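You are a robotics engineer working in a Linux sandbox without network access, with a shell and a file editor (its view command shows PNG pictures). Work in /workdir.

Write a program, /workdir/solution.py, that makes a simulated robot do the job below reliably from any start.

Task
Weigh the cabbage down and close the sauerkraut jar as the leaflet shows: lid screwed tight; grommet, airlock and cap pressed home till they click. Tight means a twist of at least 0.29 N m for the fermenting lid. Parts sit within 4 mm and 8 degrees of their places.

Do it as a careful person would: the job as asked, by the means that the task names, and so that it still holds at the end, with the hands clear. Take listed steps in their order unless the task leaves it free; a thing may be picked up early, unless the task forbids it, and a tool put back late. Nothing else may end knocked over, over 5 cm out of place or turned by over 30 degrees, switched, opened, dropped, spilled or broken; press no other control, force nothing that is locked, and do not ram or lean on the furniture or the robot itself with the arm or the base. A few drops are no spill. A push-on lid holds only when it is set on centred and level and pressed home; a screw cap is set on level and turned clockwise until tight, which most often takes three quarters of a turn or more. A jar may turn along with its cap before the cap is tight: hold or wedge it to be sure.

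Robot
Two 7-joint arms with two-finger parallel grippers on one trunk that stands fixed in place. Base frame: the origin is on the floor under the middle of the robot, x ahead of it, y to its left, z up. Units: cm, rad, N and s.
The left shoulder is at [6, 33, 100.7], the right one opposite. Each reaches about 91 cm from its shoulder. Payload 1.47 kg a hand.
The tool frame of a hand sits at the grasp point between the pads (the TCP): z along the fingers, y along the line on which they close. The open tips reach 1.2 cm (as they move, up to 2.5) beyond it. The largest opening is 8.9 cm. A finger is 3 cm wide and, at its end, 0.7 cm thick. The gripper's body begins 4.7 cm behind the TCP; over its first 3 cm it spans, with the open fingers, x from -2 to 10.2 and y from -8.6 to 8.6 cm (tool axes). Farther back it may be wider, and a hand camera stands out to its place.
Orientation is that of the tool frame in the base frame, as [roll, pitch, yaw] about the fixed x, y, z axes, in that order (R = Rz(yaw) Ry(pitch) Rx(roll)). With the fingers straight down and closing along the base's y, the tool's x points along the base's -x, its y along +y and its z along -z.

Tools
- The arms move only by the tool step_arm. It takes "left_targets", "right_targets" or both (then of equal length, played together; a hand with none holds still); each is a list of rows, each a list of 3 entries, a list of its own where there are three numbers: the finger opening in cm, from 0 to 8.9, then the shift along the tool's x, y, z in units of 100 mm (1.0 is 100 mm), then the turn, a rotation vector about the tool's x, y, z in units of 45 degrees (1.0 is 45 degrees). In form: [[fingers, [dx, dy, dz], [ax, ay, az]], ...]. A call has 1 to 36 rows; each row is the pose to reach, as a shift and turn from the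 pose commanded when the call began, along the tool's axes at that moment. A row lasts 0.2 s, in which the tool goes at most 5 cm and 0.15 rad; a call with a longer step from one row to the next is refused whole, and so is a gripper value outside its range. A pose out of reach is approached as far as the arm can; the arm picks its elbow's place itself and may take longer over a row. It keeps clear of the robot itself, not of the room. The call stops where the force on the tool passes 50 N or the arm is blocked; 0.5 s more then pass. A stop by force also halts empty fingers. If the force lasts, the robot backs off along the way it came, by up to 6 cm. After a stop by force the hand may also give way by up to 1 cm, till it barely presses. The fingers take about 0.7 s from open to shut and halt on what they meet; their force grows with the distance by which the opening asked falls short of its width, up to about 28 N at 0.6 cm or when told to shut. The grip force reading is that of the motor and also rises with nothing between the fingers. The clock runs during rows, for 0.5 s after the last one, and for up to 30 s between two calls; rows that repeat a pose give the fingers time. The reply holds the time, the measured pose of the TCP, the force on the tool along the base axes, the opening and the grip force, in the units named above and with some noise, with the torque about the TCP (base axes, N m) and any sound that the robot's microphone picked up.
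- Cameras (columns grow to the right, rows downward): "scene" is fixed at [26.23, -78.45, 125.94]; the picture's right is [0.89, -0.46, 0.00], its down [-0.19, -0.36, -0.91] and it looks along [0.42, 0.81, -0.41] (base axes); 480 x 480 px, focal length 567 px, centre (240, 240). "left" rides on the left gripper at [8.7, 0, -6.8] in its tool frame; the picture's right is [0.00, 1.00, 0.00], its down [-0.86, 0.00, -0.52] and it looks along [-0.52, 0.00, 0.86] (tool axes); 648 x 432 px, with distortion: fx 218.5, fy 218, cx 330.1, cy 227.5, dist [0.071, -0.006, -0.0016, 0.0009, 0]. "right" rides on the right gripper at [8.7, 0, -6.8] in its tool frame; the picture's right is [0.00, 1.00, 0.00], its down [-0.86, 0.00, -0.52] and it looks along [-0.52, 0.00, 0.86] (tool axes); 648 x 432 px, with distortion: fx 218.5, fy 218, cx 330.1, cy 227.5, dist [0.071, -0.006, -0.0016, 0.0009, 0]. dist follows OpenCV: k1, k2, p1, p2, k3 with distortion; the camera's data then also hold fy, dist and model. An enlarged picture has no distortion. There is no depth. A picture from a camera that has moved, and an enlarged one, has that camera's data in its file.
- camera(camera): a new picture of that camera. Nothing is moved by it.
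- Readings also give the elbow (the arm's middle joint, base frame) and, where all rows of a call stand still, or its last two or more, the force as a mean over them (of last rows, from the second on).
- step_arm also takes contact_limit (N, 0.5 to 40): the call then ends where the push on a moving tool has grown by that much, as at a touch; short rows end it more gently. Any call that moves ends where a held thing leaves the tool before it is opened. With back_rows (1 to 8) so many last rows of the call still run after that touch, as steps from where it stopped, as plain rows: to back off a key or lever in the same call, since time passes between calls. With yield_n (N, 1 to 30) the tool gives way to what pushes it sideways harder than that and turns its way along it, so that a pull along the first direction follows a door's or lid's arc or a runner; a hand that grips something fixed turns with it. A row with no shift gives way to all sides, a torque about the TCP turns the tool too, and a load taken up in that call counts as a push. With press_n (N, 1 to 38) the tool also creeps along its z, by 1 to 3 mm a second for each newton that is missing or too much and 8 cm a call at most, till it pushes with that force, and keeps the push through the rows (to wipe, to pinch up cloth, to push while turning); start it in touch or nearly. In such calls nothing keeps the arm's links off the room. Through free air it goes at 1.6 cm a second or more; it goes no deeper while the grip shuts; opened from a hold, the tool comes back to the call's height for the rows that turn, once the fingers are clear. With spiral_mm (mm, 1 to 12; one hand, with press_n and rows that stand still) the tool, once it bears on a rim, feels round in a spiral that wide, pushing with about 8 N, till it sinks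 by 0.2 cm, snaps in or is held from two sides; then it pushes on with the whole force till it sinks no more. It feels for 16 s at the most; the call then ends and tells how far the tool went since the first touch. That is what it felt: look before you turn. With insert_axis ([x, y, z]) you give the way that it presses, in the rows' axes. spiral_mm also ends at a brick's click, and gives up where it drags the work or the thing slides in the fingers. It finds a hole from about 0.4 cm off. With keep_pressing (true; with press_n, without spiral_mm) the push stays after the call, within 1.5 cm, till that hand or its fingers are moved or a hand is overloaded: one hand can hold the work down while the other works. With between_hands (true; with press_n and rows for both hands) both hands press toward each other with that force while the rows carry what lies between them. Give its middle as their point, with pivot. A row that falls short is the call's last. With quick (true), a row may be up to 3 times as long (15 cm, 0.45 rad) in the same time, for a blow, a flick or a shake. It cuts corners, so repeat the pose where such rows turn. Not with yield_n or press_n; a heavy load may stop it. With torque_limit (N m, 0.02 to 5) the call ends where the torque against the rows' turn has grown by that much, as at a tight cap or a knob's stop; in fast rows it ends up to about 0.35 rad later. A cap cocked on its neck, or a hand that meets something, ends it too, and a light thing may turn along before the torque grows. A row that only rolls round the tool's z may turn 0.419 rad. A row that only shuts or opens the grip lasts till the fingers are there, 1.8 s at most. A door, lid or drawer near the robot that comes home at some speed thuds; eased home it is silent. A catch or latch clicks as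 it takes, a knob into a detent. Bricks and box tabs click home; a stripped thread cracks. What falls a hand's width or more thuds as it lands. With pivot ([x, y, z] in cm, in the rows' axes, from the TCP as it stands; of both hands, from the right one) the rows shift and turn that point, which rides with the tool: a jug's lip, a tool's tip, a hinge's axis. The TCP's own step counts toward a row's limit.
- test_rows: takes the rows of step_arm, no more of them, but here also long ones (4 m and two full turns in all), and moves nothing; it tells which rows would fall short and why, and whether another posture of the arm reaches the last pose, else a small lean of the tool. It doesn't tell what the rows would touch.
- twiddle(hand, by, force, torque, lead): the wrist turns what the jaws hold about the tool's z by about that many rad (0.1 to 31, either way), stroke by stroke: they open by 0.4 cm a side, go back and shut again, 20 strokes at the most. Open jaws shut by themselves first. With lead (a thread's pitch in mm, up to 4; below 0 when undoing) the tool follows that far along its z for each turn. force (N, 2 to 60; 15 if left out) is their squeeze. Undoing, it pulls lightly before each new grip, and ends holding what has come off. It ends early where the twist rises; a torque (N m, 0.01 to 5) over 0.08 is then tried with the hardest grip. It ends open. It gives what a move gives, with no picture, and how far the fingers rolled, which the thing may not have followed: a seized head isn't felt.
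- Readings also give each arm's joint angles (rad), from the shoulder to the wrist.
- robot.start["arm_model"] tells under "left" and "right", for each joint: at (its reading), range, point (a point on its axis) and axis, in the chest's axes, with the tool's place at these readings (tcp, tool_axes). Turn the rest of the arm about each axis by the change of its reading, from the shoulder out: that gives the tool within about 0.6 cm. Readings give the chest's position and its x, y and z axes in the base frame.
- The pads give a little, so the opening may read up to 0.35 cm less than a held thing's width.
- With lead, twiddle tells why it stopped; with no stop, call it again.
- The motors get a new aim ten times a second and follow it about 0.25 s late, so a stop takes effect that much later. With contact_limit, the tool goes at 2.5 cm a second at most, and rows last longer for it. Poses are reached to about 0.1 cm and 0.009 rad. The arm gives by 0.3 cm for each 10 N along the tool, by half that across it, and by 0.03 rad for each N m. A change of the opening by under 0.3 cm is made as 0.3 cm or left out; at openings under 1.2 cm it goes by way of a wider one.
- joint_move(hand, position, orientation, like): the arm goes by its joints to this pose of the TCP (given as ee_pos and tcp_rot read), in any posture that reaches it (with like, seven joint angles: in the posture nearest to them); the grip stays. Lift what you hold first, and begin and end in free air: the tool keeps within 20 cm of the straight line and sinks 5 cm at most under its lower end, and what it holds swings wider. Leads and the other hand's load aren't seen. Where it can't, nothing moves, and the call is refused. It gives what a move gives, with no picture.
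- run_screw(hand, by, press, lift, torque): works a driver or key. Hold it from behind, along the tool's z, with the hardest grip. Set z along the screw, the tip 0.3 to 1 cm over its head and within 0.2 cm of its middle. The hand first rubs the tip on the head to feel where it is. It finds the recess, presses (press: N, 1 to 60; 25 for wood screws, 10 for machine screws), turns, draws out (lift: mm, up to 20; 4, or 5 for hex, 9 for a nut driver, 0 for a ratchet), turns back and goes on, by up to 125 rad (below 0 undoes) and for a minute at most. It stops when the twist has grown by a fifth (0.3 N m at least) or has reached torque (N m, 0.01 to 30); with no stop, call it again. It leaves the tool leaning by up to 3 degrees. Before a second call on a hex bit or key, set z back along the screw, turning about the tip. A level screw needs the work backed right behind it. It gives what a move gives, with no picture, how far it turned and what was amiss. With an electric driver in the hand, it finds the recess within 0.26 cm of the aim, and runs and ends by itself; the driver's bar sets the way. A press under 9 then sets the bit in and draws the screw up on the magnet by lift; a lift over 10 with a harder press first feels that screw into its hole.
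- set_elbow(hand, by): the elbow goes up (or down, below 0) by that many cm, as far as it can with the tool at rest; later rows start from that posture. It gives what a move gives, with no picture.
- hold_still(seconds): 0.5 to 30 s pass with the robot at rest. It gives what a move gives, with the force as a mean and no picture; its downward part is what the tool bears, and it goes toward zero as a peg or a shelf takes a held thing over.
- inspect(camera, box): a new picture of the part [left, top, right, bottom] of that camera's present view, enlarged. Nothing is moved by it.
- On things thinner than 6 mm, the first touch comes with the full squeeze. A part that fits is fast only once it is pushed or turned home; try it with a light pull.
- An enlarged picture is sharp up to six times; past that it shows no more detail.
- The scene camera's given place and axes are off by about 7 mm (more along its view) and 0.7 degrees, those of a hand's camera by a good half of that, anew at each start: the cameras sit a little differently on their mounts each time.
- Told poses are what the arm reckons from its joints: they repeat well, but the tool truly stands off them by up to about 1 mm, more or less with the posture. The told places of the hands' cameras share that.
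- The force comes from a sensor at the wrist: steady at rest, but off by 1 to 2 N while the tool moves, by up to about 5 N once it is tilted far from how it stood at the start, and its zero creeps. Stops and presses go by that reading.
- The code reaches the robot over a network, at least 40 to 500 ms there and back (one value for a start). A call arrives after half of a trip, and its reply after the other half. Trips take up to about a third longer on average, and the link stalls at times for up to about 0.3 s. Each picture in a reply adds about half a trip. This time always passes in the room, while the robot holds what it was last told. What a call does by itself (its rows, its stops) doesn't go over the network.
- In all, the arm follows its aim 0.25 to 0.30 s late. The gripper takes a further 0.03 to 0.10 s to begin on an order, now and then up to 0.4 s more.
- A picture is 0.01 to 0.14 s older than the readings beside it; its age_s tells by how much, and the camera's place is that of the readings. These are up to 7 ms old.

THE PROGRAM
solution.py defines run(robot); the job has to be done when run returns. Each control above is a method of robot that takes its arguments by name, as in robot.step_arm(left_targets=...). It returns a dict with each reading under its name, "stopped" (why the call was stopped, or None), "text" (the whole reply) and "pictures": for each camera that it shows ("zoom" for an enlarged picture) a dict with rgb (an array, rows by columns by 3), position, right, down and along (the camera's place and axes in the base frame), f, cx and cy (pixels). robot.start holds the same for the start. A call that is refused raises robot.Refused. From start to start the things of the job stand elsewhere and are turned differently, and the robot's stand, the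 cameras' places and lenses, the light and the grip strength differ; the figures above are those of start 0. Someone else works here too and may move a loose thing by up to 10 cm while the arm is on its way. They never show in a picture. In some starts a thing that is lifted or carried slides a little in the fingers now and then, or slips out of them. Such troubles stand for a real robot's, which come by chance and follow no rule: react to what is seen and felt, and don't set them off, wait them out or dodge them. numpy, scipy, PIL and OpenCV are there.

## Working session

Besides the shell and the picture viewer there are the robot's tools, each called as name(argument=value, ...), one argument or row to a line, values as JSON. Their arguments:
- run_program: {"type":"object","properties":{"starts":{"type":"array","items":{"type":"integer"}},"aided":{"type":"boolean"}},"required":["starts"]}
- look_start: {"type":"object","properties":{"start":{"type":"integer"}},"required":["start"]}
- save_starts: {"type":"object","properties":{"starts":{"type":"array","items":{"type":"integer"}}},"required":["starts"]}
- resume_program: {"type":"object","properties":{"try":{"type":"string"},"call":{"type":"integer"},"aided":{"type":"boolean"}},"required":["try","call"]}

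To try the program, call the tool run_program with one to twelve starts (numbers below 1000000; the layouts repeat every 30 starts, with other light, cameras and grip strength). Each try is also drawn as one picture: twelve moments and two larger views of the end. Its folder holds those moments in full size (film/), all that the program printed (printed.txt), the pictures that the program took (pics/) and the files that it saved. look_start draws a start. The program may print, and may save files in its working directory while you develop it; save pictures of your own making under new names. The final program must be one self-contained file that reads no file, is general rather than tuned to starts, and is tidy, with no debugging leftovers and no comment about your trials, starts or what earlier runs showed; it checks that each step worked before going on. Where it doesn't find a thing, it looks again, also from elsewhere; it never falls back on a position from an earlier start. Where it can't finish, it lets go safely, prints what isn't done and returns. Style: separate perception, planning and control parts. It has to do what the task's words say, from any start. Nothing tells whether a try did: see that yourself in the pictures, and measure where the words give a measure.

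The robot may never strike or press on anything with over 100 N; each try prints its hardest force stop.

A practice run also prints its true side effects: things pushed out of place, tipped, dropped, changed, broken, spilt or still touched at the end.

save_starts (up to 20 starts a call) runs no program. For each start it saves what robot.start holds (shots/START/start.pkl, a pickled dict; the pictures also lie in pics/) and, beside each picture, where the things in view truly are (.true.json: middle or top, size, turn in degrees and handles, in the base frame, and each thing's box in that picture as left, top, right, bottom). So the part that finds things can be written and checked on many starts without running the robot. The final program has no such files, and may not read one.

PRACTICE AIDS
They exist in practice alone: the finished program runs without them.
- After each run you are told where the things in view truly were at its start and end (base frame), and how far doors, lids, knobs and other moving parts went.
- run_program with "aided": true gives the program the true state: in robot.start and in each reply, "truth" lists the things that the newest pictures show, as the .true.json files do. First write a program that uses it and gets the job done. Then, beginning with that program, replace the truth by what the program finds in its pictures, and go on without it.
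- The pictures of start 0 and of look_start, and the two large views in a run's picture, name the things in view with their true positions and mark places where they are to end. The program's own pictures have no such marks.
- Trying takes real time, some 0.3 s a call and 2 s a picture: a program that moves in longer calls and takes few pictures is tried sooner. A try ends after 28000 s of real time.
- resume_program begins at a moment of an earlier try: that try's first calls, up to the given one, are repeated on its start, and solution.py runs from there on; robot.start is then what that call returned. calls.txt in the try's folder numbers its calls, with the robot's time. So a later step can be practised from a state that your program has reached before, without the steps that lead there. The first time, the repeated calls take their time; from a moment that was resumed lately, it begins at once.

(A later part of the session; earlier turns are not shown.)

```bash
cd /workdir; cat src/a_base.py src/b_parts.py
```

```text
"""Weigh the cabbage down and close the sauerkraut jar with its fermenting lid and airlock.

The parts go on in the leaflet's order: press disc, two half weights, sealing ring, lid,
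grommet, airlock cup, float bell, dust cap. Only their shapes and colours are known beforehand;
all places come from the hand cameras and from touch. Units: cm, rad, N, N m.
"""
from copy import copy
from dataclasses import dataclass, field, replace
from functools import lru_cache
from itertools import chain, product

import cv2
import numpy as np
from scipy.ndimage import gaussian_filter1d
from scipy.optimize import least_squares
from scipy.spatial.transform import Rotation


class Setback(Exception):
    """A step went wrong in a way that a new try may mend."""


class Stuck(Exception):
    """The job cannot be finished."""


# ======================================================================================
# Geometry
# ======================================================================================

UP = np.array([0.0, 0.0, 1.0])
DEG = np.pi / 180


def turn(vector):
    return Rotation.from_rotvec(vector).as_matrix()


def turn_of(matrix):
    return Rotation.from_matrix(matrix).as_rotvec()


def direction(angle):
    return np.array([np.cos(angle), np.sin(angle), 0.0])


def bearing(vector):
    return np.arctan2(vector[1], vector[0])


def wrap(angle):
    return (angle + np.pi) % (2 * np.pi) - np.pi


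def apart(a, b):
    """Level distance between places."""
    return np.linalg.norm((np.asarray(a) - b)[..., :2], axis=-1)


@dataclass
class Pose:
    place: np.ndarray
    axes: np.ndarray = field(default_factory=lambda: np.eye(3))

    def __matmul__(self, other):
        return Pose(self.carry(other.place), self.axes @ other.axes)

    def carry(self, points):
        return np.asarray(points) @ self.axes.T + self.place

    def inverse(self):
        return Pose(-self.place @ self.axes, self.axes.T)

    def shifted(self, step):
        return Pose(self.place + step, self.axes)

    def turned(self, vector, about):
        matrix = turn(vector)
        return Pose(about + matrix @ (self.place - about), matrix @ self.axes)

    @property
    def yaw(self):
        return bearing(self.axes[:, 0])

    @property
    def up(self):
        return self.axes[:, 2]

    @property
    def tilt(self):
        return np.arccos(np.clip(self.axes[2, 2], -1, 1))


def upright(place, yaw=0.0):
    return Pose(np.array(place, float), turn(UP * yaw))


# ======================================================================================
# The things of the job. A thing's frame has its origin in the middle of its foot.
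# ======================================================================================

# A tint weighs the logarithms of red, green and blue; a clear edge is a step of about 1 in it.
RED = np.array([2.0, -2.0, 0.0])
GREEN = np.array([-2.0, 4.0, -2.0])
BLUE = np.array([-2.0, 0.0, 2.0])
ORANGE = np.array([1.2, 0.4, -1.6])
TAN = np.array([4.0, 0.0, -3.0])
PURPLE = np.array([1.2, -2.4, 1.2])
BRIGHT = np.array([0.8, 1.7, 0.0])
DARK = np.array([-1.0, -1.0, 0.0])


@dataclass
class Wall:
    """An upright wall: its ground plan with outward normals, its heights, and the tint behind it."""
    points: np.ndarray
    normals: np.ndarray
    low: float
    high: float
    tint: np.ndarray

    def outline(self, places, axes, eye, count=None):
        """Where it meets what lies behind it (its foot if facing the eye, else its top): points, normals, tangents."""
        skip = max(1, len(self.points) // count) if count else 1
        normals = self.normals[::skip] @ axes.T
        points = places[:, None] + self.points[::skip] @ axes.T
        facing = np.sum((eye - points) * normals, -1) > 0
        return points + np.where(facing, self.low, self.high)[..., None] * axes[:, 2], normals, np.cross(axes[:, 2], normals)


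@dataclass
class Solid:
    """A shape of convex pieces, which has an outline however it lies."""
    pieces: list
    tint: np.ndarray

    @property
    def points(self):
        return np.concatenate(self.pieces)

    def outline(self, places, axes, eye, count=None):
        sight = places.mean(0) - eye
        across = np.linalg.svd(sight[None])[2][1:]

        def flat(points):
            return np.float32((points + sight) @ across.T / ((points + sight) @ sight)[:, None] * (sight @ sight))

        pieces = [piece @ axes.T for piece in self.pieces]
        loops = [piece[cv2.convexHull(flat(piece), returnPoints=False)[:, 0]] for piece in pieces]
        lengths = [np.cumsum(np.linalg.norm(flat(loop) - np.roll(flat(loop), 1, 0), axis=1)) for loop in loops]
        spacing, parts = max(length[-1] for length in lengths) / (count or 72), []
        for loop, length in zip(loops, lengths):
            before, points, after = (
                np.stack([np.interp(np.arange(0, length[-1], spacing) + step, length, values, period=length[-1])
                          for values in loop.T], 1) for step in (-0.05, 0, 0.05))
            normals = np.cross(after - before, points + sight)
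            normals *= (np.sign(np.sum(normals * (points - loop.mean(0)), 1)) / np.linalg.norm(normals, axis=1))[:, None]
            others = [flat(other) for other in loops if other is not loop]
            bare = [all(cv2.pointPolygonTest(other, point, True) < -0.05 for other in others) for point in flat(points).tolist()]
            parts.append(np.stack([points, normals, after - before])[:, bare])
        points, normals, tangents = np.concatenate(parts, 1)
        return places[:, None] + points, normals, tangents


def arc(radius, count, start=0.0, end=2 * np.pi, centre=0.0):
    angles = start + (end - start) * (np.arange(count) + 0.5) / count
    normals = np.stack([np.cos(angles), np.sin(angles), 0 * angles], 1)
    return radius * normals + [centre, 0.0, 0.0], normals


def round_wall(radius, low, high, tint, count=72):
    return Wall(*arc(radius, count), low, high, tint)


def oval_wall(half_length, half_width, low, high, tint, count=48):
    points, normals = arc(1.0, count)
    normals = normals / [half_length, half_width, 1]
    return Wall(points * [half_length, half_width, 0], normals / np.linalg.norm(normals, axis=1)[:, None], low, high, tint)


def bore_wall(radius, low, high, tint, count=32):
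    points, normals = arc(radius, count)
    return Wall(points, -normals, low, high, tint)


def flat_wall(half_length, distance, angle, low, high, tint, count=24):
    along = np.linspace(-half_length, half_length, count)[:, None] * direction(angle + np.pi / 2)
    return Wall(along + distance * direction(angle), np.tile(direction(angle), (count, 1)), low, high, tint)


LEAN = 31 * DEG       # at this lean of the fingers the hand camera looks straight down


@dataclass
class Grip:
    width: float          # between the fingers once they hold
    opening: float        # on the way there
    order: float          # the opening to ask for
    height: float         # of the fingers' lowest corner over the foot
    aside: float = 0.0    # of the grip from the axis
    leans: tuple = (LEAN, 42 * DEG)
    leeway: float = 0.45  # how much wider it may turn out


@dataclass(eq=False)
class Thing:
    name: str
    radius: float
    height: float
    walls: list           # the outline that is looked for
    colour: tuple         # against the board's, as logarithms: green, red over green, blue over green
    spots: np.ndarray     # points that show this colour
    lumps: list           # the room it takes, as tubes: x, y, inner radius, outer radius, top
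    grip: Grip = None
    round: bool = True
    shaded: bool = False  # its colour may stray farther than usual

    @property
    def extent(self):
        """How far it reaches from its middle."""
        return np.hypot(self.radius, self.height / 2)

    def middle(self, pose):
        return pose.carry(UP * self.height / 2)


def spots_round(radius, height):
    return arc(radius, 6)[0] + UP * height


JAR_LUMPS = [(0, 0, 3.83, 4.6, 12.6), (0, 0, 4.6, 5.7, 11.0), (0, 0, 4.6, 6.5, 2.6)]
CABBAGE = Thing(
    "cabbage", 6.0, 8.6, [round_wall(4.4, 1.5, 8.6, PURPLE)],
    (-0.4, 0.45, 0.3), spots_round(2.5, 7.5), JAR_LUMPS)
JAR = Thing(
    "jar", 3.9, 12.6, [round_wall(3.83, 12.6, 12.6, PURPLE, 96)],
    CABBAGE.colour, CABBAGE.spots, JAR_LUMPS)
DISC = Thing(
    "press disc", 3.7, 3.5, [round_wall(3.7, 0.0, 0.25, BRIGHT, 96)],
    (0.55, 0.03, -0.03), spots_round(2.2, 0.25), [(0, 0, 0, 3.7, 0.25), (0, 0, 0, 0.53, 3.5)],
    Grip(1.05, 3.5, 0.3, 2.2))
WEIGHT = Thing(
    "half weight", 3.7, 3.0,
    [Wall(*arc(3.5, 48, -1.33, 1.33, -1.8), 0.0, 1.4, TAN), flat_wall(3.2, 1.2, np.pi, 0.0, 1.4, TAN, 36)],
    (0.35, 0.19, -0.26), np.array([(x, y * side, 1.5) for x, y in ((-0.7, 2.7), (-0.6, 1.6), (0.7, 1.4)) for side in (1, -1)]),
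    [(0.2, 0, 0, 1.6, 1.5), (-0.2, 2.1, 0, 1.5, 1.5), (-0.2, -2.1, 0, 1.5, 1.5), (0, 0, 0, 0.68, 3.0)],
    Grip(1.35, 3.5, 0.6, 2.2, leans=(38 * DEG, 45 * DEG)), round=False)
RING = Thing(
    "sealing ring", 4.25, 0.9, [round_wall(4.25, 0.65, 0.9, RED), bore_wall(3.4, 0.0, 0.9, RED, 48)],
    (-0.05, 0.65, -0.2), spots_round(3.85, 0.9), [(0, 0, 3.4, 4.25, 0.9)],
    Grip(0.85, 2.5, 0.2, 0.22, 3.8))
LID = Thing(
    "lid", 4.7, 3.2, [round_wall(4.7, 0.0, 1.7, GREEN), bore_wall(0.75, 3.2, 3.2, BRIGHT)],
    (0.1, -0.4, -0.31), spots_round(3.3, 1.7), [(0, 0, 0, 4.7, 1.7), (0, 0, 0, 2.1, 3.2)],
    Grip(4.05, 5.6, 3.3, 1.95))
GROMMET = Thing(
    "grommet", 1.15, 1.9, [round_wall(1.15, 0.8, 1.9, DARK, 48)],
    (-0.6, 0.05, -0.04), spots_round(0.75, 1.9), [(0, 0, 0, 1.15, 1.9)],
    Grip(1.9, 3.4, 1.4, 1.05))
CUP = Thing(
    "airlock cup", 1.7, 7.3, [round_wall(1.72, 2.0, 7.3, ORANGE)],
    (-0.15, 0.47, -0.8), spots_round(0.8, 4.5), [(0, 0, 0, 1.72, 7.3)],
    Grip(3.4, 5.2, 2.7, 5.0))
BELL = Thing(
    "float bell", 1.2, 3.0, [round_wall(1.18, 2.95, 2.95, BRIGHT, 48)],
    (0.55, 0.03, -0.03), spots_round(0.6, 3.0), [(0, 0, 0, 1.2, 3.0)],
    Grip(2.4, 4.2, 1.7, 2.1))
CAP = Thing(
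    "dust cap", 2.05, 1.2, [round_wall(2.05, 0.0, 1.1, BLUE)],
    (-0.03, -0.42, 0.47), spots_round(1.2, 1.2), [(0, 0, 0, 2.05, 1.2)],
    Grip(4.1, 5.8, 3.4, 0.25))

# In the fingers the grommet is squashed, and the bell's top lies in the hand's shadow.
IN_HAND = {GROMMET: replace(GROMMET, walls=[oval_wall(1.12, 0.88, 0.8, 1.9, DARK)]),
           BELL: replace(BELL, walls=[Wall(*arc(1.2, 24, -1.0, 1.0), 0.0, 3.0, BRIGHT)])}
CLICKING = (GROMMET, CUP, CAP)
# Shells that are open below but have the same outline either way up: their height, and radii on the plain closed face.
SHELLS = {BELL: (3.0, (0.4, 0.6, 0.8, 0.95)), CAP: (1.2, (0.6, 1.2, 1.5, 1.75))}


def prism(plan, low, high):
    return np.concatenate([plan + UP * low, plan + UP * high])


def drum(radius, low, high):
    return prism(arc(radius, 36)[0], low, high)


@dataclass
class Tumbled:
    """What is needed to stand a thing up again after a fall."""
    shape: Thing          # the thing with an outline for any attitude
    rests: tuple          # the tilts about its y axis at which it stays lying
    steady: float         # from this tilt it still drops back on its foot
    handles: list         # where the fingers can take it, the surest first: the middle of the grip, and its width
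    faces: list           # the same for grips along its axis
    surface: np.ndarray   # points on its walls and upper faces

    def lying(self, tilt, yaw):
        """Its pose with the middle over the origin and the lowest point at height 0."""
        axes = turn(UP * yaw) @ turn([0, tilt, 0])
        return Pose(-axes[:, 2] * [1, 1, 0] * self.shape.height / 2 - UP * (self.surface @ axes[2]).min(), axes)


def tumbled(thing, pieces, rests, steady, handles, faces=()):
    spots = thing.spots + 0.5 * UP * (pieces[0][:, 2].mean() - thing.spots[0, 2])
    shape = replace(thing, walls=[Solid(pieces, thing.walls[0].tint)], spots=spots, round=False, shaded=True)
    handles, faces = ([(np.array(grip[:3]), grip[3]) for grip in grips]
                      for grips in (handles, [(0, 0, thing.height / 2, thing.height), *faces]))
    surface = []
    for low, high in (np.split(piece, 2) for piece in pieces):
        surface += [np.linspace(low, high, 5)] + ([] if thing is RING else [np.linspace(high, high[::-1], 9)])
    surface = np.concatenate(surface).reshape(-1, 3)
    return thing, Tumbled(shape, tuple(np.array(rests) * DEG), steady * DEG, handles, faces, surface)


TUMBLED = dict([
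    tumbled(DISC, [drum(3.7, 0, 0.25), drum(0.53, 0.25, 3.5)], [0, 136], 45, [(0, 0, 2.3, 1.05), (0, 0, 0.12, 7.4)]),
    tumbled(WEIGHT, [prism(arc(3.5, 36, -1.42, 1.42, -1.8)[0], 0, 1.42), drum(0.6, 1.42, 3.0)], [0, 90, 126, -90], 30,
            [(0, 0, 2.3, 1.35), (-1.1, 0, 0.75, 6.9)],
            [(-1.0, y * side, 0.71, 1.42) for y in (0.9, 1.2, 1.5, 1.8) for side in (1, -1)]),
    tumbled(RING, [drum(4.25, 0.65, 0.9), drum(3.8, 0, 0.65)], [0, 180], 72, [(0, 3.6, 0.35, 0.55), (0, 3.8, 0.75, 0.85)]),
    tumbled(LID, [drum(4.7, 0, 1.7), drum(2.1, 1.7, 3.2)], [0, 180], 63, [(0, 0, 2.6, 4.05), (0, 4.5, 0.4, 0.5)]),
    tumbled(GROMMET, [drum(1.15, 0.88, 1.9), drum(0.62, 0, 0.88)], [0, 90, 180], 0, [(0, 0, z, 1.9) for z in (1.4, 0.95)]),
    tumbled(CUP, [drum(1.68, 2.05, 7.3), drum(0.38, 0, 2.05)], [0, 90, 180], 0, [(0, 0, z, 3.4) for z in (5.0, 6.3, 3.0)]),
    tumbled(BELL, [drum(1.2, 0, 3.0)], [0, 90, 180], 0, [(0, 0, z, 2.4) for z in (1.5, 2.3, 0.7)]),
    tumbled(CAP, [drum(2.05, 0, 1.2)], [0, 90, 180], 35, [(0, 0, 0.6, 4.1)])])

LABEL_DISTANCE, LABEL_HALF_WIDTH, LABEL_HEIGHTS = 4.6, 2.2, (3.3, 4.3, 5.3)
IN_RACK = {GROMMET: 1.5, CUP: 0.3}    # height of the foot over the board while it stands in the rack
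RACK_RADIUS, RACK_HEIGHT = 3.0, 2.3
RACK_HOLE = Thing("rack", 0.5, 0.0, [bore_wall(0.48, 0.0, 0.0, BRIGHT)], WEIGHT.colour, spots_round(1.0, 0.0), [])

# What each part is lined up with, and the height of its foot over the jar's once it is set on.
SEATS = {DISC: (JAR, 8.6), WEIGHT: (JAR, 8.85), RING: (JAR, 11.9), LID: (RING, 11.9), GROMMET: (LID, 13.75),
         CUP: (GROMMET, 13.55), BELL: (CUP, 16.65), CAP: (CUP, 19.95)}
# A part that comes to rest higher than this over its seat has caught on something.
CAUGHT = {DISC: 0.7, WEIGHT: 0.7, RING: 0.65, LID: 0.45, GROMMET: 0.6, CUP: 0.7, BELL: 2.3, CAP: 0.45}
LID_TRAVEL = 0.5      # from set on to tight
PEG_FROM_AXIS = 1.8
STEM_CLEARANCE = 0.07  # a weight goes down this much farther out, to pass the disc's stem
THREAD_PITCH = 0.37


@dataclass(eq=False)
class Item:
    """One part of the job and where it was last seen."""
    thing: Thing
    pose: Pose = None
    fallen: bool = False  # it may lie in any way
    fitted: bool = False


# ======================================================================================
# The hand's shape, in the tool frame
# ======================================================================================

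WIDE_OPEN = 8.9


def tool_axes(heading, lean=LEAN):
    """Fingers down and leaning out along the heading, the camera on the outer side."""
    return turn(UP * heading) @ turn([0, -lean, 0]) @ np.diag([1.0, -1.0, -1.0])


def heading_of(pose):
    return bearing(np.cross(UP, pose.axes[:, 1]))


def tip_length(opening):
    return np.sqrt(4.95 ** 2 - (opening / 2 - 1) ** 2) - 2.35


def finger_boxes(opening):
    """Pad, backing bar, joint and link of both fingers, as two opposite corners each."""
    one = np.array([[(-1.5, 0.0, -4.2), (1.5, 0.68, 0.0)], [(-0.75, 0.68, -4.5), (0.75, 1.3, -0.8)],
                    [(-1.4, 0.55, -5.1), (1.4, 1.7, -3.9)], [(-0.7, 1.5, -7.5), (0.7, 2.5, -4.5)],
                    [(-0.7, 2.5, -7.5), (0.7, 3.5, -5.4)], [(-0.7, 3.5, -7.5), (0.7, 5.0, -6.2)]])
    one += [0, opening / 2, tip_length(opening)]
    return np.concatenate([one, one * [1, -1, 1]])


BODY_BOXES = np.array([[(-2.3, -5.2, -10), (2.3, 5.2, -4.7)], [(-3.8, -5.2, -24), (3.8, 5.2, -10)],
                       [(-5.8, -1.7, -12.4), (-3.3, 1.7, -8.4)], [(2, -2, -9.7), (11.1, 2, -6.5)],
                       [(-11, -7, -29), (5, 7, -21)]])


def box_edges(boxes, spacing):
    points = []
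    for corners in boxes:
        for axis in range(3):
            spans = [corners[:, k] for k in range(3)]
            spans[axis] = np.linspace(*spans[axis], int(np.ptp(spans[axis]) / spacing) + 2)
            points.append(np.stack(np.meshgrid(*spans), -1).reshape(-1, 3))
    return np.unique(np.concatenate(points), axis=0)


@lru_cache(maxsize=None)
def hand_points(opening):
    fingers = finger_boxes(opening)
    tips = [0, 1, 6, 7]
    return np.concatenate([box_edges(fingers[tips], 0.5), box_edges(np.delete(fingers, tips, 0), 1.5),
                           box_edges(BODY_BOXES, 2.5)])
```

```bash
cd /workdir; cat src/c_percep.py
```

```text
# ======================================================================================
# Perception
# ======================================================================================

def ball_round(thing, pose):
    """Middle and radius of a ball that holds the thing with room to spare."""
    return thing.middle(pose), thing.extent + 0.9


def camera_pose(picture):
    return Pose(np.array(picture["position"], float),
                np.array([picture["right"], picture["down"], picture["along"]], float).T)


class View:
    """A picture with its camera's pose and lens."""

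    def __init__(self, picture, camera, hides=None):
        self.camera = camera
        self.hides = hides or (lambda points: np.zeros(points.shape[:-1], bool))
        self.focal = np.array([picture["f"], picture.get("fy", picture["f"])])
        self.centre = np.array([picture["cx"], picture["cy"]])
        self.distortion = picture.get("dist")
        self.rgb = np.asarray(picture["rgb"], np.float32) + 12
        self.logs = np.log(cv2.GaussianBlur(self.rgb, (0, 0), 0.8))
        self.neutral = None
        self.tint_maps = {}

    def project(self, points):
        local = (np.asarray(points) - self.camera.place) @ self.camera.axes
        flat = np.clip(local[..., :2] / np.maximum(local[..., 2:], 0.1), -2, 2)
        if self.distortion is not None:
            k1, k2, p1, p2, k3 = self.distortion
            x, y = flat[..., 0], flat[..., 1]
            r2 = x * x + y * y
            gain = 1 + r2 * (k1 + r2 * (k2 + r2 * k3))
            flat = np.stack([x * gain + 2 * p1 * x * y + p2 * (r2 + 2 * x * x),
                             y * gain + p1 * (r2 + 2 * y * y) + 2 * p2 * x * y], -1)
        return flat * self.focal + self.centre

    def shows(self, pixels):
        return np.all((pixels > 2) & (pixels < np.array(self.rgb.shape[1::-1]) - 3), axis=-1)

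    @staticmethod
    def sample(image, pixels):
        """The image at pixels of shape (rows, columns, 2)."""
        maps = np.asarray(pixels - 0.5, np.float32)
        return np.concatenate([cv2.remap(image, maps[k:k + 30000], None, cv2.INTER_LINEAR,
                                         borderMode=cv2.BORDER_REPLICATE) for k in range(0, len(maps), 30000)])

    def tint_map(self, tint):
        if tuple(tint) not in self.tint_maps:
            self.tint_maps[tuple(tint)] = self.logs @ tint.astype(np.float32)
        return self.tint_maps[tuple(tint)]

    def sees(self, points):
        return self.shows(self.project(points)) & ~self.hides(points)

    def behind(self, cover, margin=4):
        """This view, but with all that lies behind the outline round these points taken as hidden."""
        outline, view = cv2.convexHull(np.float32(self.project(cover))), copy(self)
        view.hides = lambda points: self.hides(points) | np.array(
            [cv2.pointPolygonTest(outline, pixel, True) > -margin for pixel in self.project(points).tolist()])
        return view

    def balance(self, points):
        """Take the commonest colour at these points as the board's."""
        points = points[self.sees(points)]
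        if len(points) > 20:
            logs = self.sample(self.logs, self.project(points[::len(points) // 400 + 1])[:, None])[:, 0]
            colours = np.hstack([0.25 * logs[:, 1:2], logs[:, ::2] - logs[:, 1:2]])
            alike = np.linalg.norm(colours - colours[:, None], axis=-1) < 0.06
            self.neutral = np.median(logs[alike[np.argmax(alike.sum(1))]], axis=0)

    def likeness(self, colour, points):
        """How well the picture has that colour (up to 1) at points of shape (rows, columns, 3)."""
        if self.neutral is None:
            return np.ones(points.shape[:-1])
        red, green, blue = np.moveaxis(self.sample(self.logs, self.project(points)) - self.neutral, -1, 0)
        spread = 0.11 + 0.35 * np.hypot(*colour[1:])
        hue = (red - green - colour[1]) ** 2 + (blue - green - colour[2]) ** 2
        return np.exp(-0.5 * (hue / spread ** 2 + ((green - colour[0]) / 0.45) ** 2))


def outline_scores(view, thing, places, axes, gap):
    """For each place, how much of the thing's outline shows the right step in tint (up to 1)."""
    total, count = 0.0, 0
    for wall in thing.walls:
        points, normals, _ = wall.outline(places, axes, view.camera.place, 24)
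        tints = view.tint_map(wall.tint)
        inner, outer = view.project(points - gap * normals), view.project(points + gap * normals)
        steps = np.clip(view.sample(tints, inner) - view.sample(tints, outer), -0.5, 1) * view.shows(outer)
        total = total + steps.mean(1) * len(wall.points)
        count += len(wall.points)
    return total / count


def grid(centre, half_sizes, steps):
    spans = [c + np.arange(-int(h / s), int(h / s) + 1) * s
             for c, h, s in zip(centre, half_sizes, np.broadcast_to(steps, 3))]
    return np.stack(np.meshgrid(*spans, indexing="ij"), -1).reshape(-1, 3)


def search(view, thing, places, attitudes, gap, keep=1, spacing=None):
    """The best matches among the places and attitudes, well apart, as (score, pose)."""
    found = []
    for axes in attitudes:
        alike = view.likeness(thing.colour, places[:, None] + thing.spots @ axes.T).mean(1) ** (0.45 if thing.shaded else 1)
        likely = places[alike > 0.45]
        if len(likely):
            scores = outline_scores(view, thing, likely, axes, gap) * np.minimum(1, alike[alike > 0.45] / 0.8)
            found += [(scores[k], Pose(likely[k], axes)) for k in np.argsort(-scores)[:40 * keep]]
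    best = []
    for score, pose in sorted(found, key=lambda match: -match[0]):
        if len(best) < keep and all(apart(pose.place, other.place) > (spacing or thing.radius) for _, other in best):
            best.append((score, pose))
    return best


def find_edges(view, wall, pose, reach):
    """Edges near a wall's outline: (outline points, their pull per cm moved, offsets in cm, found)."""
    (points,), normals, tangents = wall.outline(pose.place[None], pose.axes, view.camera.place)
    pixels = view.project(points)
    slopes = np.stack([view.project(points + 0.01 * axis) - pixels for axis in np.eye(3)], -1) / 0.01
    tangents = np.einsum("nij,nj->ni", slopes, tangents)
    across = np.stack([tangents[:, 1], -tangents[:, 0]], 1) / np.linalg.norm(tangents, axis=1, keepdims=True)
    across *= np.sign(np.einsum("ni,nij,nj->n", across, slopes, normals))[:, None]
    pulls = np.einsum("ni,nij->nj", across, slopes)
    scale = np.linalg.norm(pulls, axis=1)
    usable = view.shows(pixels) & ~view.hides(points)

    span = max(2.0, reach * np.median(scale))
    offsets = np.arange(-int(span) - 6, int(span) + 7.0)
    profiles = view.sample(view.rgb, pixels[:, None] + offsets[:, None] * across[:, None])
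    steps = -4 * gaussian_filter1d(profiles, 1.3, axis=1, order=1) / gaussian_filter1d(profiles, 5, axis=1)
    steps = steps @ wall.tint
    peaks = (steps >= np.roll(steps, 1, 1)) & (steps > np.roll(steps, -1, 1)) & (np.abs(offsets) <= span)
    at = np.argmax(np.where(peaks, steps, 0) * np.exp(-0.5 * (offsets / span) ** 2), 1).clip(1, len(offsets) - 2)
    before, peak, after = (steps[np.arange(len(at)), at + k] for k in (-1, 0, 1))
    fine = offsets[at] + 0.5 * (before - after) / np.minimum(before - 2 * peak + after, -1e-6)
    found = (peak > 0.2) & (np.abs(fine) <= span + 1)
    return points[usable], (pulls / scale[:, None])[usable], (fine / scale)[usable], found[usable]


def slack(z, tilt=0.0, spin=0.5, side=2.0, heading=0.0):
    """How far a fit may move from its guess: in height, tilting along the heading, in yaw, across the heading."""
    frame = np.kron(np.eye(2), turn(UP * heading))
    return frame @ np.diag((np.array([2.0, side, z, 0.0, tilt, spin]) + 1e-5) ** -2.0) @ frame.T


def refine(view, thing, guess, prior, reach=0.4, others=()):
    """Fit the thing's outline to the edges in one view or more. Gives the pose and the share of outline seen."""
    pixel = np.linalg.norm(guess.place - view.camera.place) / view.focal[0]
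    noise = max(0.015, 0.7 * pixel)
    prior = prior + np.diag([0, 0, 0, 0, 0, 1e10 * thing.round])
    middle = np.array([0, 0, thing.height / 2])
    change, pose, support = np.zeros(6), guess, 0.0
    for window in np.maximum(reach * np.array([1, 1, 0.5, 0.5, 0.25, 0.25]), 4 * noise):
        points, pulls, offsets, found = (np.concatenate(column) for column in zip(
            *(find_edges(each, wall, pose, window) for each in (view, *others) for wall in thing.walls)))
        if found.sum() < 10:
            return guess, 0.0
        jacobian = np.hstack([pulls, np.cross(points - pose.carry(middle), pulls)])[found]
        step = np.zeros(6)
        for tolerance in np.geomspace(window, max(2 * noise, window / 5), 6):
            weights = 1 / (1 + ((offsets[found] - jacobian @ step) / tolerance) ** 2) ** 2 / (4 * noise) ** 2
            step = np.linalg.solve(jacobian.T * weights @ jacobian + prior,
                                   jacobian.T @ (weights * offsets[found]) - prior @ change)
        change += step
        pose = guess.turned(change[3:], guess.carry(middle)).shifted(change[:3])
        support = np.sum(np.abs(offsets[found] - jacobian @ step) < 2.5 * noise) / len(found)
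    return pose, support


def locate(view, thing, guess, doubt, loose_z=0.15, spin=0.5):
    """The thing's pose within `doubt` cm of the guess, and the share of its outline seen."""
    step = max(0.1, doubt / 10)
    yaws = [0.0] if thing.round or not spin else np.arange(-20, 21, 4) * DEG
    matches = search(view, thing, grid(guess.place, (doubt, doubt, 0), step),
                     [turn(UP * yaw) @ guess.axes for yaw in yaws], 1.5 * step, keep=3, spacing=2.2 * step)
    fits = [refine(view, thing, start, slack(loose_z, spin=spin), 2.5 * step) for _, start in matches]
    return max(fits + [(guess, 0.0)], key=lambda fit: fit[1])


def locate_held(view, thing, guess, heading):
    """The same for a thing between the fingers, which can slide along their faces but not across."""
    shape = IN_HAND.get(thing, thing)
    kept = refine(view, shape, guess, slack(0.05, 0.0, 0.0, 0.05, heading), 0.2)
    slid = [refine(view, shape, guess.shifted(-UP * drop), slack(0.2, 0.03, 0.1, 0.05, heading), 0.5) for drop in (0, 0.4)]
    return max([kept] + slid, key=lambda fit: fit[1] + 0.15 * (fit is kept))


def locate_again(view, thing, known):
    """The pose of a thing that has hardly moved, unless it shows far better a little way off; None if it doesn't show."""
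    near, off = refine(view, thing, known, slack(0.05), 0.25), locate(view, thing, known, 0.8, loose_z=0.05)
    pose, support = off if off[1] > max(0.85, near[1] + 0.2) else near
    return Pose(np.array([*pose.place[:2], known.place[2]]), known.axes) if support > 0.45 else None


def discover(view, thing, places, taken=()):
    """The thing's pose if it stands upright at one of the places and not on a taken one."""
    yaws = [0.0] if thing.round else np.arange(0, 360, 15) * DEG
    places = places[view.shows(view.project(places))]
    if not len(places):
        return None
    best, best_score = None, 0.5
    for score, guess in search(view, thing, places, [turn(UP * yaw) for yaw in yaws], 0.45, keep=4):
        pose, support = refine(view, thing, guess, slack(0.3), reach=0.6)
        if score * support > best_score and all(apart(pose.place, other) > 1.5 for other in taken):
            best, best_score = pose, score * support
    return best


def lying_matches(view, thing, places, gap, keep=1):
    """For each way that the thing can lie, its best matches over the places, well turned apart, as (score, pose)."""
    tumble, best = TUMBLED[thing], []
    for tilt in tumble.rests:
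        yaws = [0.0] if thing.round and abs(np.sin(tilt)) < 0.1 else np.arange(0, 360, 15) * DEG
        lies = [tumble.lying(tilt, yaw) for yaw in yaws]
        matches = [match for lie in lies for match in search(view, tumble.shape, places + lie.place, [lie.axes], gap)]
        kept = []
        for score, pose in sorted(matches, key=lambda match: -match[0]):
            if len(kept) < keep and all(np.linalg.norm(turn_of(pose.axes @ other.axes.T)) > 40 * DEG for _, other in kept):
                kept.append((score, pose))
        best += kept
    return best


def discover_lying(view, thing, places, taken):
    """Roughly the thing's pose if it lies, in whatever way, at one of the places and not on a taken one."""
    core, surround = (places[:, None] + arc(radius, 12)[0] + UP * 0.8
                      for radius in (3.8 if thing is RING else 0.6, thing.extent + 0.9))
    inner, outer = (np.median(view.sample(view.tint_map(thing.walls[0].tint), view.project(ring)), axis=1)
                    for ring in (core, surround))
    contrast = np.minimum(inner - outer, 1.5) * np.sqrt(view.likeness(thing.colour, core).mean(1)) * view.sees(places)
    best, best_score = None, 0.4
    for _ in range(10):
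        if contrast.max() < 0.25:
            break
        peak = places[np.argmax(contrast)]
        contrast[apart(places, peak) < 4] = 0
        for score, pose in lying_matches(view, thing, grid(peak, (2.5, 2.5, 0), 0.35), 0.35):
            if score > best_score and all(apart(thing.middle(pose), other) > 2.0 for other in taken):
                best, best_score = pose, score
    return best


def openness(views, thing, pose):
    """Over 0 if the shading in the ends shows the thing's top to be open and its foot to be closed."""
    evidence, (top, radii) = 0.0, SHELLS[thing]
    for view, (height, side) in product(views, ((0.0, -1), (top, 1))):
        end = pose.carry(np.concatenate([arc(radius, 24)[0] for radius in radii]) + UP * height)
        sight = view.camera.place - end.mean(0)
        facing = side * sight @ pose.up / np.linalg.norm(sight)
        if 0.3 < facing < 0.95 and view.sees(end).mean() > 0.8:
            shades = view.sample(view.logs, view.project(end[view.sees(end)][None]))[0].mean(1)
            evidence += side * np.clip(np.ptp(np.quantile(shades, [0.08, 0.92])) - 0.25, -0.25, 0.25)
    return evidence


def lowest_point(thing, pose):
    return pose.carry(TUMBLED[thing].surface)[:, 2].min()


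def study(views, thing, near, floor):
    """The pose of a thing that lies in any way near a place, and its score, from one view from above and others."""
    shape, loose = TUMBLED[thing].shape, np.diag(np.array([2.0, 2.0, 1.0, 0.3, 0.3, 0.5]) ** -2.0)
    turned_over = Pose(UP * (SHELLS[thing][0] if thing in SHELLS else thing.height), turn([0, np.pi, 0]))

    def fit(guess):
        sight = views[0].camera.place - guess.place
        places = guess.place + np.arange(-1.8, 2.5, 0.3)[:, None] * sight / sight[2]
        scores = sum(outline_scores(view, shape, places, guess.axes, 0.3) for view in views)
        pose, support = refine(views[0], shape, Pose(places[np.argmax(scores)], guess.axes), loose, 0.6, views[1:])
        pose, support = refine(views[0], shape, pose, loose, 0.3, views[1:])
        lowest = lowest_point(thing, pose)
        return pose, support - 0.15 * min(abs(lowest - near[2]), 1.2) - 0.5 * max(0.0, floor - 0.25 - lowest)

    guesses = [guess for _, guess in lying_matches(views[0], thing, grid(near, (2.5, 2.5, 0), 0.2), 0.22, keep=4)]
    pose, score = max([(None, 0.0), *map(fit, guesses)], key=lambda found: found[1])
    if pose is None:
        return None, 0.0
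    if thing in SHELLS:
        return pose @ turned_over if openness(views, thing, pose) > 0 else pose, score
    return max((pose, score), fit(pose @ turned_over), key=lambda found: found[1])


def label_bearing(view, jar):
    """The way that the jar's label faces, if the view shows it."""
    angles = np.arange(0, 360) * DEG
    across = LABEL_HALF_WIDTH + np.array([-1.6, -0.6, -0.2, 0.2, 0.6])
    local = np.array([(LABEL_DISTANCE, side * y, z) for y in across for side in (1, -1) for z in LABEL_HEIGHTS])
    points = np.stack([upright(jar, angle).carry(local) for angle in angles])
    pale = -view.sample(view.tint_map(PURPLE - BRIGHT / 2), view.project(points)).reshape(len(angles), len(across), -1)
    scores = np.clip(pale[:, :3].mean(1) - pale[:, 3:].mean(1), -1, 2).mean(1)
    sight = view.camera.place - points.mean(1)
    normals = np.stack([direction(angle) for angle in angles])
    facing = np.einsum("ni,ni->n", normals, sight) > 0.25 * np.linalg.norm(sight, axis=1)
    scores *= facing & view.sees(points).all(1)
    if scores.max() < 0.45:
        return None
    return bearing(np.maximum(0, scores - 0.8 * scores.max()) @ normals)


def area_within(points):
    """Points, 1 cm apart, that fill the level outline round the given ones."""
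    outline = cv2.convexHull(points[:, :2].astype(np.float32))
    filling = grid((points.min(0) + points.max(0)) / 2, np.ptp(points, axis=0) * [0.5, 0.5, 0], 1.0)
    return filling[[cv2.pointPolygonTest(outline, (float(x), float(y)), False) >= 0 for x, y, _ in filling]]


def board_area(view, near):
    """Points, 1 cm apart, of the board on which the thing at `near` stands."""
    view.balance(np.concatenate([arc(radius, 60)[0] + near for radius in (5.2, 5.8, 6.5)]))
    points = grid(near, (60, 60, 0), 0.5).reshape(241, 241, 3)
    square, distance = np.ones((3, 3)), apart(points, near)
    steps = cv2.morphologyEx(view.sample(view.logs, view.project(points)), cv2.MORPH_GRADIENT, square).max(-1)
    plain = (view.likeness((0, 0, 0), points) > 0.6) & (steps < 0.15) & view.sees(points)
    _, patches = cv2.connectedComponents(cv2.morphologyEx(plain.astype(np.uint8), cv2.MORPH_OPEN, square))
    return area_within(points[(distance < 5) | ((patches > 0) & np.isin(patches, patches[distance < 7]))])


def solve_mount(sightings, height, doubt):
    """The camera's true pose in its told frame, from (told camera pose, seen place) of one fixed point.

    That point's height is known within `doubt`. Also gives its place and the worst miss."""
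    local = [camera.inverse().carry(place) for camera, place in sightings]

    def misses(guess):
        mount = Pose(guess[:3], turn(guess[3:6]))
        places = [(camera @ mount).carry(point) - guess[6:] for (camera, _), point in zip(sightings, local)]
        return np.concatenate([np.ravel(places) / 0.05, guess[:3] / 0.6, guess[3:6] / 0.008,
                               (guess[8:] - height) / doubt])

    best = least_squares(misses, np.concatenate([np.zeros(6), sightings[0][1]])).x
    return Pose(best[:3], turn(best[3:6])), best[6:], 0.05 * np.abs(misses(best)[:-7]).max()


class Eye:
    """The camera on one hand."""

    def __init__(self, link, arm):
        self.link, self.arm = link, arm
        self.lens = link.start["pictures"][arm.side]
        self.told = arm.pose.inverse() @ camera_pose(self.lens)
        self.error = Pose(np.zeros(3))

    def tool_for(self, target, distance, heading, lean=LEAN):
        """The tool's pose that has the camera look straight at the target."""
        axes = tool_axes(heading, lean)
        mount = self.told @ self.error
        return Pose(target - axes @ mount.carry([0, 0, distance]), axes)

    def wide(self):
        return self._view(self.link.call("camera", camera=self.arm.side)["pictures"][self.arm.side])

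    def close_up(self, *balls):
        """An enlarged view that holds the balls, each given as (middle, radius)."""
        whole = View(self.lens, self.arm.pose @ self.told @ self.error)
        corners = np.concatenate([middle + radius * np.concatenate([whole.camera.axes.T[:2], -whole.camera.axes.T[:2]])
                                  for middle, radius in balls])
        pixels = whole.project(corners)
        size = np.array(whole.rgb.shape[1::-1], float)
        half = size / 2 * np.clip(np.max(np.ptp(pixels, axis=0) / size), 1 / 6, 1)
        middle = np.clip((pixels.min(0) + pixels.max(0)) / 2, half, size - half)
        box = [int(round(v)) for v in (*(middle - half), *(middle + half))]
        return self._view(self.link.call("inspect", camera=self.arm.side, box=box)["pictures"]["zoom"])

    def _view(self, picture):
        camera = Pose(self.arm.pose.carry(self.told.place), camera_pose(picture).axes) @ self.error
        to_tool = self.arm.pose.inverse()
        boxes = np.sort(finger_boxes(self.arm.width), axis=1) + [[-0.08], [0.08]]
        origin = to_tool.carry(camera.place)

        def hides(points):
            rays = (to_tool.carry(points) - origin)[..., None, None, :] + 1e-9
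            crossings = np.sort((boxes - origin) / rays, axis=-2)
            enter, leave = crossings[..., 0, :].max(-1), crossings[..., 1, :].min(-1)
            return np.any((enter < leave) & (enter < 1) & (leave > 0), axis=-1)

        return View(picture, camera, hides)
```

```bash
cd /workdir; cat src/d_plan.py
```

```text
# ======================================================================================
# Planning
# ======================================================================================

class Reach:
    """How far an arm gets, from the lengths of its links."""

    def __init__(self, start, side):
        model = start["arm_model"][side]
        chest = Pose(np.array(start["chest position"], float), np.array(start["chest axes"], float).T)
        shoulder, elbow, wrist = np.array(model["point"], float)[[0, 3, 4]]
        behind = np.array(model["tool_axes"]) @ (wrist - model["tcp"])
        self.shoulder = chest.carry(shoulder)
        self.length = np.linalg.norm(elbow - shoulder) + np.linalg.norm(wrist - elbow)
        self.wrist_aside, self.wrist_along = np.hypot(*behind[:2]), behind[2]

    def spare(self, pose):
        """The length of arm that is left over with the tool at this pose."""
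        x, y, z = pose.inverse().carry(self.shoulder)
        return self.length - np.hypot(np.hypot(x, y) - self.wrist_aside, z - self.wrist_along)

    def outward(self, place):
        return bearing(place - self.shoulder)


STANDING = 12 * DEG   # a thing that leans more has fallen over


def tubes_of(thing, pose):
    if pose.tilt > STANDING:
        return [(*thing.middle(pose)[:2], 0, thing.extent, pose.carry(TUMBLED[thing].surface)[:, 2].max())]
    return [(*pose.carry([x, y, 0])[:2], inner, outer, pose.place[2] + top) for x, y, inner, outer, top in thing.lumps]


def beside(points, tubes):
    """Level distances of the points from the tubes' walls."""
    distance = apart(points[:, None, :2], tubes[:, :2])
    return np.maximum(distance - tubes[:, 3], np.where(tubes[:, 2] > 0, tubes[:, 2] - distance, -np.inf))


def room(tool, opening, tubes):
    """The least distance between the hand and the tubes."""
    points = tool.carry(hand_points(opening))
    return np.maximum(beside(points, tubes), points[:, 2:] - tubes[:, 4]).min()


def grip_pose(grip, place, heading, lean, side):
    axes = tool_axes(heading, lean)
    corner = place + UP * grip.height - 0.1 * direction(heading) + side * grip.aside * axes[:, 1]
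    return Pose(corner - axes @ [-1.5 * min(1, lean / LEAN), 0, tip_length(grip.width)], axes)


HEADING_STEP = 10 * DEG
HEADINGS = np.arange(-17, 18) * HEADING_STEP
LEAST_SPARE = 0.9


def merit(reach, tool, opening, tubes, least_room):
    """How good a pose of the hand is; minus infinity where it cannot be taken."""
    spare = min(reach.spare(tool), reach.spare(tool.shifted(3 * UP)))
    twist = abs(wrap(heading_of(tool) - reach.outward(tool.place)))
    if spare < LEAST_SPARE or twist > 130 * DEG:
        return -np.inf
    free = room(tool, opening, tubes)
    if free < least_room:
        return -np.inf
    return 2 * min(free, 0.4) + min(free, 1.5) + 0.25 * min(spare, 4) - 0.3 * twist


@dataclass
class Transfer:
    """Take a part with the tool at `grasp` and put it at `goal` with the hand at `heading`."""
    merit: float
    grasp: Pose
    opening: float
    goal: Pose
    heading: float


def put_merits(reach, grip, goal, lean, side, tubes, drop):
    """For each heading, how well a part can be let go at most `drop` over the goal."""
    return np.array([merit(reach, grip_pose(grip, goal.place + drop * UP, heading, lean, side), grip.width + 0.4, tubes, -0.02)
                     for heading in HEADINGS])


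def plan_transfer(reach, thing, pose, goal, tubes, drop, shunned=()):
    """The best way to take the thing from its pose and put it at the goal, or None."""
    grip, best = thing.grip, None
    headings = HEADINGS if thing.round else wrap(HEADINGS - goal.yaw + pose.yaw)
    turning = (1.0 if thing.round else 1e6) * np.abs(HEADINGS - HEADINGS[:, None])
    ways = [(grip.opening, 0.0), (grip.width + 0.9, 0.0), (grip.width + 0.7, 0.25)]
    for (rank, lean), side in product(enumerate(grip.leans), (1, -1) if grip.aside else (1,)):
        puts = put_merits(reach, grip, goal, lean, side, tubes, drop)
        for way, (opening, higher) in enumerate(ways if np.isfinite(puts.max()) else ()):
            grasps = [grip_pose(grip, pose.place + higher * UP, heading, lean, side) for heading in headings]
            takes = np.array([merit(reach, grasp, opening, tubes, 0.04) for grasp in grasps])
            takes -= sum(2 * np.exp(-(wrap(headings - other) / 0.4) ** 2) for other in shunned)
            totals = takes[:, None] + puts - turning - 0.8 * rank - 1.5 * way
            take, put = np.unravel_index(np.argmax(totals), totals.shape)
            if totals[take, put] > (best.merit if best else -100):
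                best = Transfer(totals[take, put], grasps[take], opening, goal, HEADINGS[put])
    return best


def free_spots(board, radius, tubes):
    """Places on the board with room for a thing of that radius and the fingers, roomiest first and well apart."""
    outline = cv2.convexHull(board[:, :2].astype(np.float32))
    inside = np.array([cv2.pointPolygonTest(outline, (float(x), float(y)), True) for x, y, _ in board])
    free = np.minimum(beside(board, tubes * [1, 1, 0, 1, 1]).min(1) - 1.0, inside) - radius
    spots = []
    for k in np.argsort(-free):
        if free[k] > 0.2 and all(apart(board[k], other) > 5 for other in spots):
            spots.append(board[k])
    return spots


def plan_relay(reach, thing, pose, goal, tubes, drop, spots):
    """A transfer to a free spot from which the thing can then go to its goal, or gets nearer to that."""
    grip, best = thing.grip, None
    turns = HEADINGS - HEADINGS[:, None]

    def merits(place, lean):
        return np.array([merit(reach, grip_pose(grip, place, h, lean, 1), grip.opening, tubes, 0.2) for h in HEADINGS])

    puts = {lean: put_merits(reach, grip, goal, lean, 1, tubes, drop) for lean in grip.leans}
    picks = {lean: merits(pose.place, lean) for lean in np.array([12, 22, 31, 45, 54, 62]) * DEG}
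    for spot in sorted(spots, key=lambda place: apart(place, reach.shoulder))[:8]:
        onward = np.max([merits(spot, lean)[:, None] + put for lean, put in puts.items()], axis=0)
        left = np.abs(wrap(goal.yaw - pose.yaw - np.arange(36)[:, None, None] * HEADING_STEP - turns)) * (not thing.round)
        later = (onward - 6 * np.maximum(0, left - HEADING_STEP / 2)).max(axis=(1, 2))
        for lean, first in picks.items():
            totals = first[:, None] + merits(spot, lean) - 0.02 * apart(spot, pose.place) - 8 * max(0, lean - 45 * DEG)
            totals += later[np.round(turns / HEADING_STEP).astype(int) % 36]
            take, put = np.unravel_index(np.argmax(totals), totals.shape)
            if totals[take, put] > (best.merit if best else -100):
                best = Transfer(totals[take, put], grip_pose(grip, pose.place, HEADINGS[take], lean, 1),
                                grip.opening, upright(spot, pose.yaw + turns[take, put]), HEADINGS[put])
    return best


def plan_fetch(reach, thing, pose, seat, tubes, board, shunned=()):
    """The next transfer toward the seat, by a grip that follows the part as far down as may be; or None."""
    drops = [drop for drop in (0.3, 0.6, 1.2, 2.4) if any(
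        np.isfinite(put_merits(reach, thing.grip, seat, lean, 1, tubes, drop).max()) for lean in thing.grip.leans)]
    for drop in drops[:2]:
        transfer = (plan_transfer(reach, thing, pose, seat, tubes, drop, shunned)
                    or plan_relay(reach, thing, pose, seat, tubes, drop, free_spots(board, thing.radius, tubes)))
        if transfer:
            return transfer
    return None


STEEPEST_GRASP, STEEPEST_PUT = 65 * DEG, 75 * DEG
APPROACH = 4.0        # the length of the straight way to and from a fallen part
# Where on the pads the middle of a grip may lie, across and from the tip; the surest first.
PAD_SPOTS = sorted(product((0, 0.6, -0.6, 1.0, -1.0, 1.3, -1.3), (1.1, 0.7, 0.4, 0.2)),
                   key=lambda spot: -min(1.5 - abs(spot[0]), spot[1]))
# How far a grasp may be askew, and how much wider than the part the fingers open for it; the surest first.
GRASP_KINDS = [(4 * DEG, 1.7), (8 * DEG, 0.5), (25 * DEG, 1.7), (50 * DEG, 1.7)]


@dataclass
class Tipping:
    """Come along `way`, take a fallen part with the tool at `grasp`, and let it go at `put`, to land at `spot`."""
    merit: float
    grip: Grip
    grasp: Pose
    way: np.ndarray
    lean: float
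    held: Pose
    put: Pose = None
    spot: np.ndarray = None


def clear_of(tool, opening, points, floor):
    """Whether the hand is off the floor and off the points."""
    if tool.carry(hand_points(round(opening, 1)))[:, 2].min() < floor + 0.2:
        return False
    local = tool.inverse().carry(points)[:, None]
    boxes = np.sort(np.concatenate([finger_boxes(opening), BODY_BOXES]), axis=1)
    return not np.all((local > boxes[:, 0]) & (local < boxes[:, 1]), axis=-1).any()


def level_holds(thing, pose, heading):
    """Holds across the thing's axis or on its ends: rank, width, middle, and the turn that squares it with the pads."""
    closing = tool_axes(heading)[:, 1]
    share = np.clip(pose.up @ closing, -1, 1)
    about = np.cross(pose.up, np.copysign(1, share) * closing)
    about /= max(np.linalg.norm(about), 1e-9)
    squaring = -np.arcsin(abs(share)) * about
    for rank, (point, width) in enumerate(TUMBLED[thing].handles):
        for aside in {point[1], -point[1]}:
            yield rank, width, pose.carry(point * [1, 0, 1]) + aside * turn(-squaring) @ closing, squaring
    for point, width in TUMBLED[thing].faces if abs(pose.up[2]) < 0.2 else ():
        yield 0, width, pose.carry(point), np.arccos(abs(share)) * about


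def approach(reach, tool, opening, tubes):
    """The merit and direction of a free way to the grasp: along the fingers, else from above."""
    for way in (tool.up, -UP):
        worth = min(merit(reach, tool.shifted(-back * APPROACH * way), opening, tubes, 0.0) for back in (0, 0.15, 0.4, 1))
        if worth > -np.inf:
            break
    return worth, way


def tipping_grasps(reach, thing, pose, tubes, floor, most_skew, play):
    """Grasps that close by `play` along a level line, and turn the thing by no more than `most_skew` as they do."""
    surface = TUMBLED[thing].surface
    for heading in [*wrap(bearing(pose.up) + np.arange(4) * np.pi / 2), *HEADINGS[1::2]]:
        for rank, width, middle, squaring in level_holds(thing, pose, heading):
            skew, squared = np.linalg.norm(squaring), pose.turned(squaring, middle)
            grip = Grip(width, min(round(width + play + skew, 1), WIDE_OPEN), max(0.0, width - 0.7), 0.0, leeway=0.45 + skew)
            for lean in np.linspace(-1, 1, 27) * STEEPEST_GRASP if skew < most_skew else ():
                axes = tool_axes(heading, lean)
                for across, depth in PAD_SPOTS if reach.spare(Pose(middle, axes)) > 0 else ():
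                    tool = Pose(middle - axes @ [across, 0, tip_length(width) - depth], axes)
                    if not (clear_of(tool, grip.opening, pose.carry(surface), floor)
                            and clear_of(tool, width + 0.5, squared.carry(surface), floor)
                            and room(tool, round(width, 1), tubes) > -0.15):
                        continue
                    worth, way = approach(reach, tool, grip.opening, tubes)
                    if worth > -np.inf:
                        worth += 3 * min(1.5 - abs(across), depth, 0.7) - 6 * skew - 0.6 * rank
                        yield Tipping(worth, grip, tool, way, lean, tool.inverse() @ squared)
                        break


def tipping_turns(thing, grasps, tilt):
    """Ways to tip the thing to that tilt, each with its put at the origin; the best first."""
    turns = []
    for plan in grasps:
        change = (plan.grasp @ plan.held).tilt - tilt
        for lean in plan.lean + change * np.array((1, -1) if change > 0.01 else (1,)):
            tool = Pose(np.zeros(3), tool_axes(0.0, lean))
            part = tool @ plan.held
            lowest = lowest_point(thing, part)
            drop = max(0.0, lowest + 0.2 - tool.carry(hand_points(round(plan.grip.width, 1)))[:, 2].min())
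            if abs(lean) <= STEEPEST_PUT and part.tilt < tilt + 8 * DEG and drop < 1.2:
                sway = thing.radius * (1 - np.cos(tilt)) + thing.height / 2 * np.sin(tilt)
                landing = thing.middle(part) - direction(bearing(part.up)) * sway * (tilt <= TUMBLED[thing].steady)
                turns.append(replace(plan, merit=plan.merit - 2 * tilt - 3 * drop - 0.5 * (plan.lean ** 2 + lean ** 2),
                                     put=tool.shifted([-landing[0], -landing[1], drop - lowest])))
    return sorted(turns, key=lambda plan: -plan.merit)


def tipping_puts(reach, turns, spots, tubes):
    """Those turns at the spots and headings that the hand can take; the best first."""
    found = []
    for plan in turns[:300]:
        for spot, heading in product(spots, HEADINGS[::2]):
            put = upright(spot, heading) @ plan.put
            worth = merit(reach, put, plan.grip.opening, tubes, 0.3)
            if worth > -np.inf:
                found.append(replace(plan, merit=plan.merit + worth, put=put, spot=spot))
        if len(found) > 300:
            break
    return sorted(found, key=lambda plan: -plan.merit)


def plan_tipping(reach, thing, pose, tubes, floor, stands, spots=(), kind=GRASP_KINDS[0]):
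    """The best way to tip a fallen thing onto its foot at a stand, else to lay it at a spot so that this can follow."""
    tumble, grasps = TUMBLED[thing], list(tipping_grasps(reach, thing, pose, tubes, floor, *kind))

    def puts(tilts, places):
        return [put for tilt in tilts for put in tipping_puts(reach, tipping_turns(thing, grasps, tilt), places, tubes)]

    direct = puts(np.unique(np.linspace(0, tumble.steady, 5)), stands)
    if direct or not spots:
        return max(direct, key=lambda plan: plan.merit, default=None)
    ways = {}
    for plan in puts([pose.tilt] + [tilt for tilt in tumble.rests if 0 < tilt < pose.tilt - 20 * DEG], spots):
        up = (plan.put @ plan.held).up
        promise = 4 * (up[2] - up @ direction(reach.outward(plan.spot))) - 0.2 * apart(plan.spot, reach.shoulder)
        ways.setdefault((*plan.spot, *np.round(2 * up)), (plan.merit + promise, plan))
    plans = [plan for _, plan in sorted(ways.values(), key=lambda way: -way[0])[:8]]
    return next((plan for plan in plans if plan_tipping(reach, thing, plan.put @ plan.held, tubes, plan.spot[2], stands)),
                plans[0] if plans else None)


def plan_strokes(reach, grip, axis):
    """The hand's lean, and the first and last heading of a stroke that turns a knob on that axis clockwise."""
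    for lean in (LEAN, 42 * DEG, 52 * DEG):
        headings = [heading for heading in reach.outward(axis) + np.arange(-50, 51, 5) * DEG
                    if reach.spare(grip_pose(grip, axis, heading, lean, 1)) > 1.3]
        if len(headings) > 6:
            return lean, headings[-1], headings[0]
    raise Stuck("the lid is too far away to be turned")


def over_tubes(poses, points, tubes, floor):
    """The poses of a route, raised as far as it takes to keep the points of hand and load over the tubes."""
    ends, heights = (poses[0].place[2], poses[-1].place[2]), np.zeros(len(poses))
    for k, pose in enumerate(poses):
        placed = pose.carry(points)
        under = np.where(beside(placed, tubes * [1, 1, 0, 1, 1]) < 2.0, tubes[:, 4], floor).max(1)
        heights[k] = max(min(ends), pose.place[2] + np.max(under + 1.5 - placed[:, 2]))
    heights[[0, -1]] = np.maximum(heights[[0, -1]], ends)
    order = np.arange(len(poses))
    heights = np.max(heights - 2.0 * np.maximum(0, np.abs(order - order[:, None]) - 1), axis=1)
    return [Pose(np.array([*pose.place[:2], z]), pose.axes) for pose, z in zip(poses, heights)]


def plan_route(reach, start, goal, points, tubes, floor):
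    """Tool poses from start to goal, over the tubes, and bent toward the shoulder where the arm is too short."""
    first, last = heading_of(start), heading_of(goal)
    leaning = turn(-UP * first) @ start.axes
    change = turn_of(turn(-UP * last) @ goal.axes @ leaning.T)
    count = int(max(apart(start.place, goal.place) / 2, abs(last - first) / 0.1, np.linalg.norm(change) / 0.1)) + 2
    poses = [Pose(start.place + s * (goal.place - start.place),
                  turn(UP * (first + s * (last - first))) @ turn(s * change) @ leaning) for s in np.linspace(0, 1, count)]
    route = over_tubes(poses, points, tubes, floor)
    for _ in range(3):
        lacks = [0.0, *(max(0.0, 0.5 - reach.spare(pose)) for pose in route[1:-1]), 0.0]
        if any(lacks):
            poses = [pose.shifted(-1.2 * lack * direction(reach.outward(pose.place))) for pose, lack in zip(poses, lacks)]
            route = over_tubes(poses, points, tubes, floor)
    return route + [goal]
```

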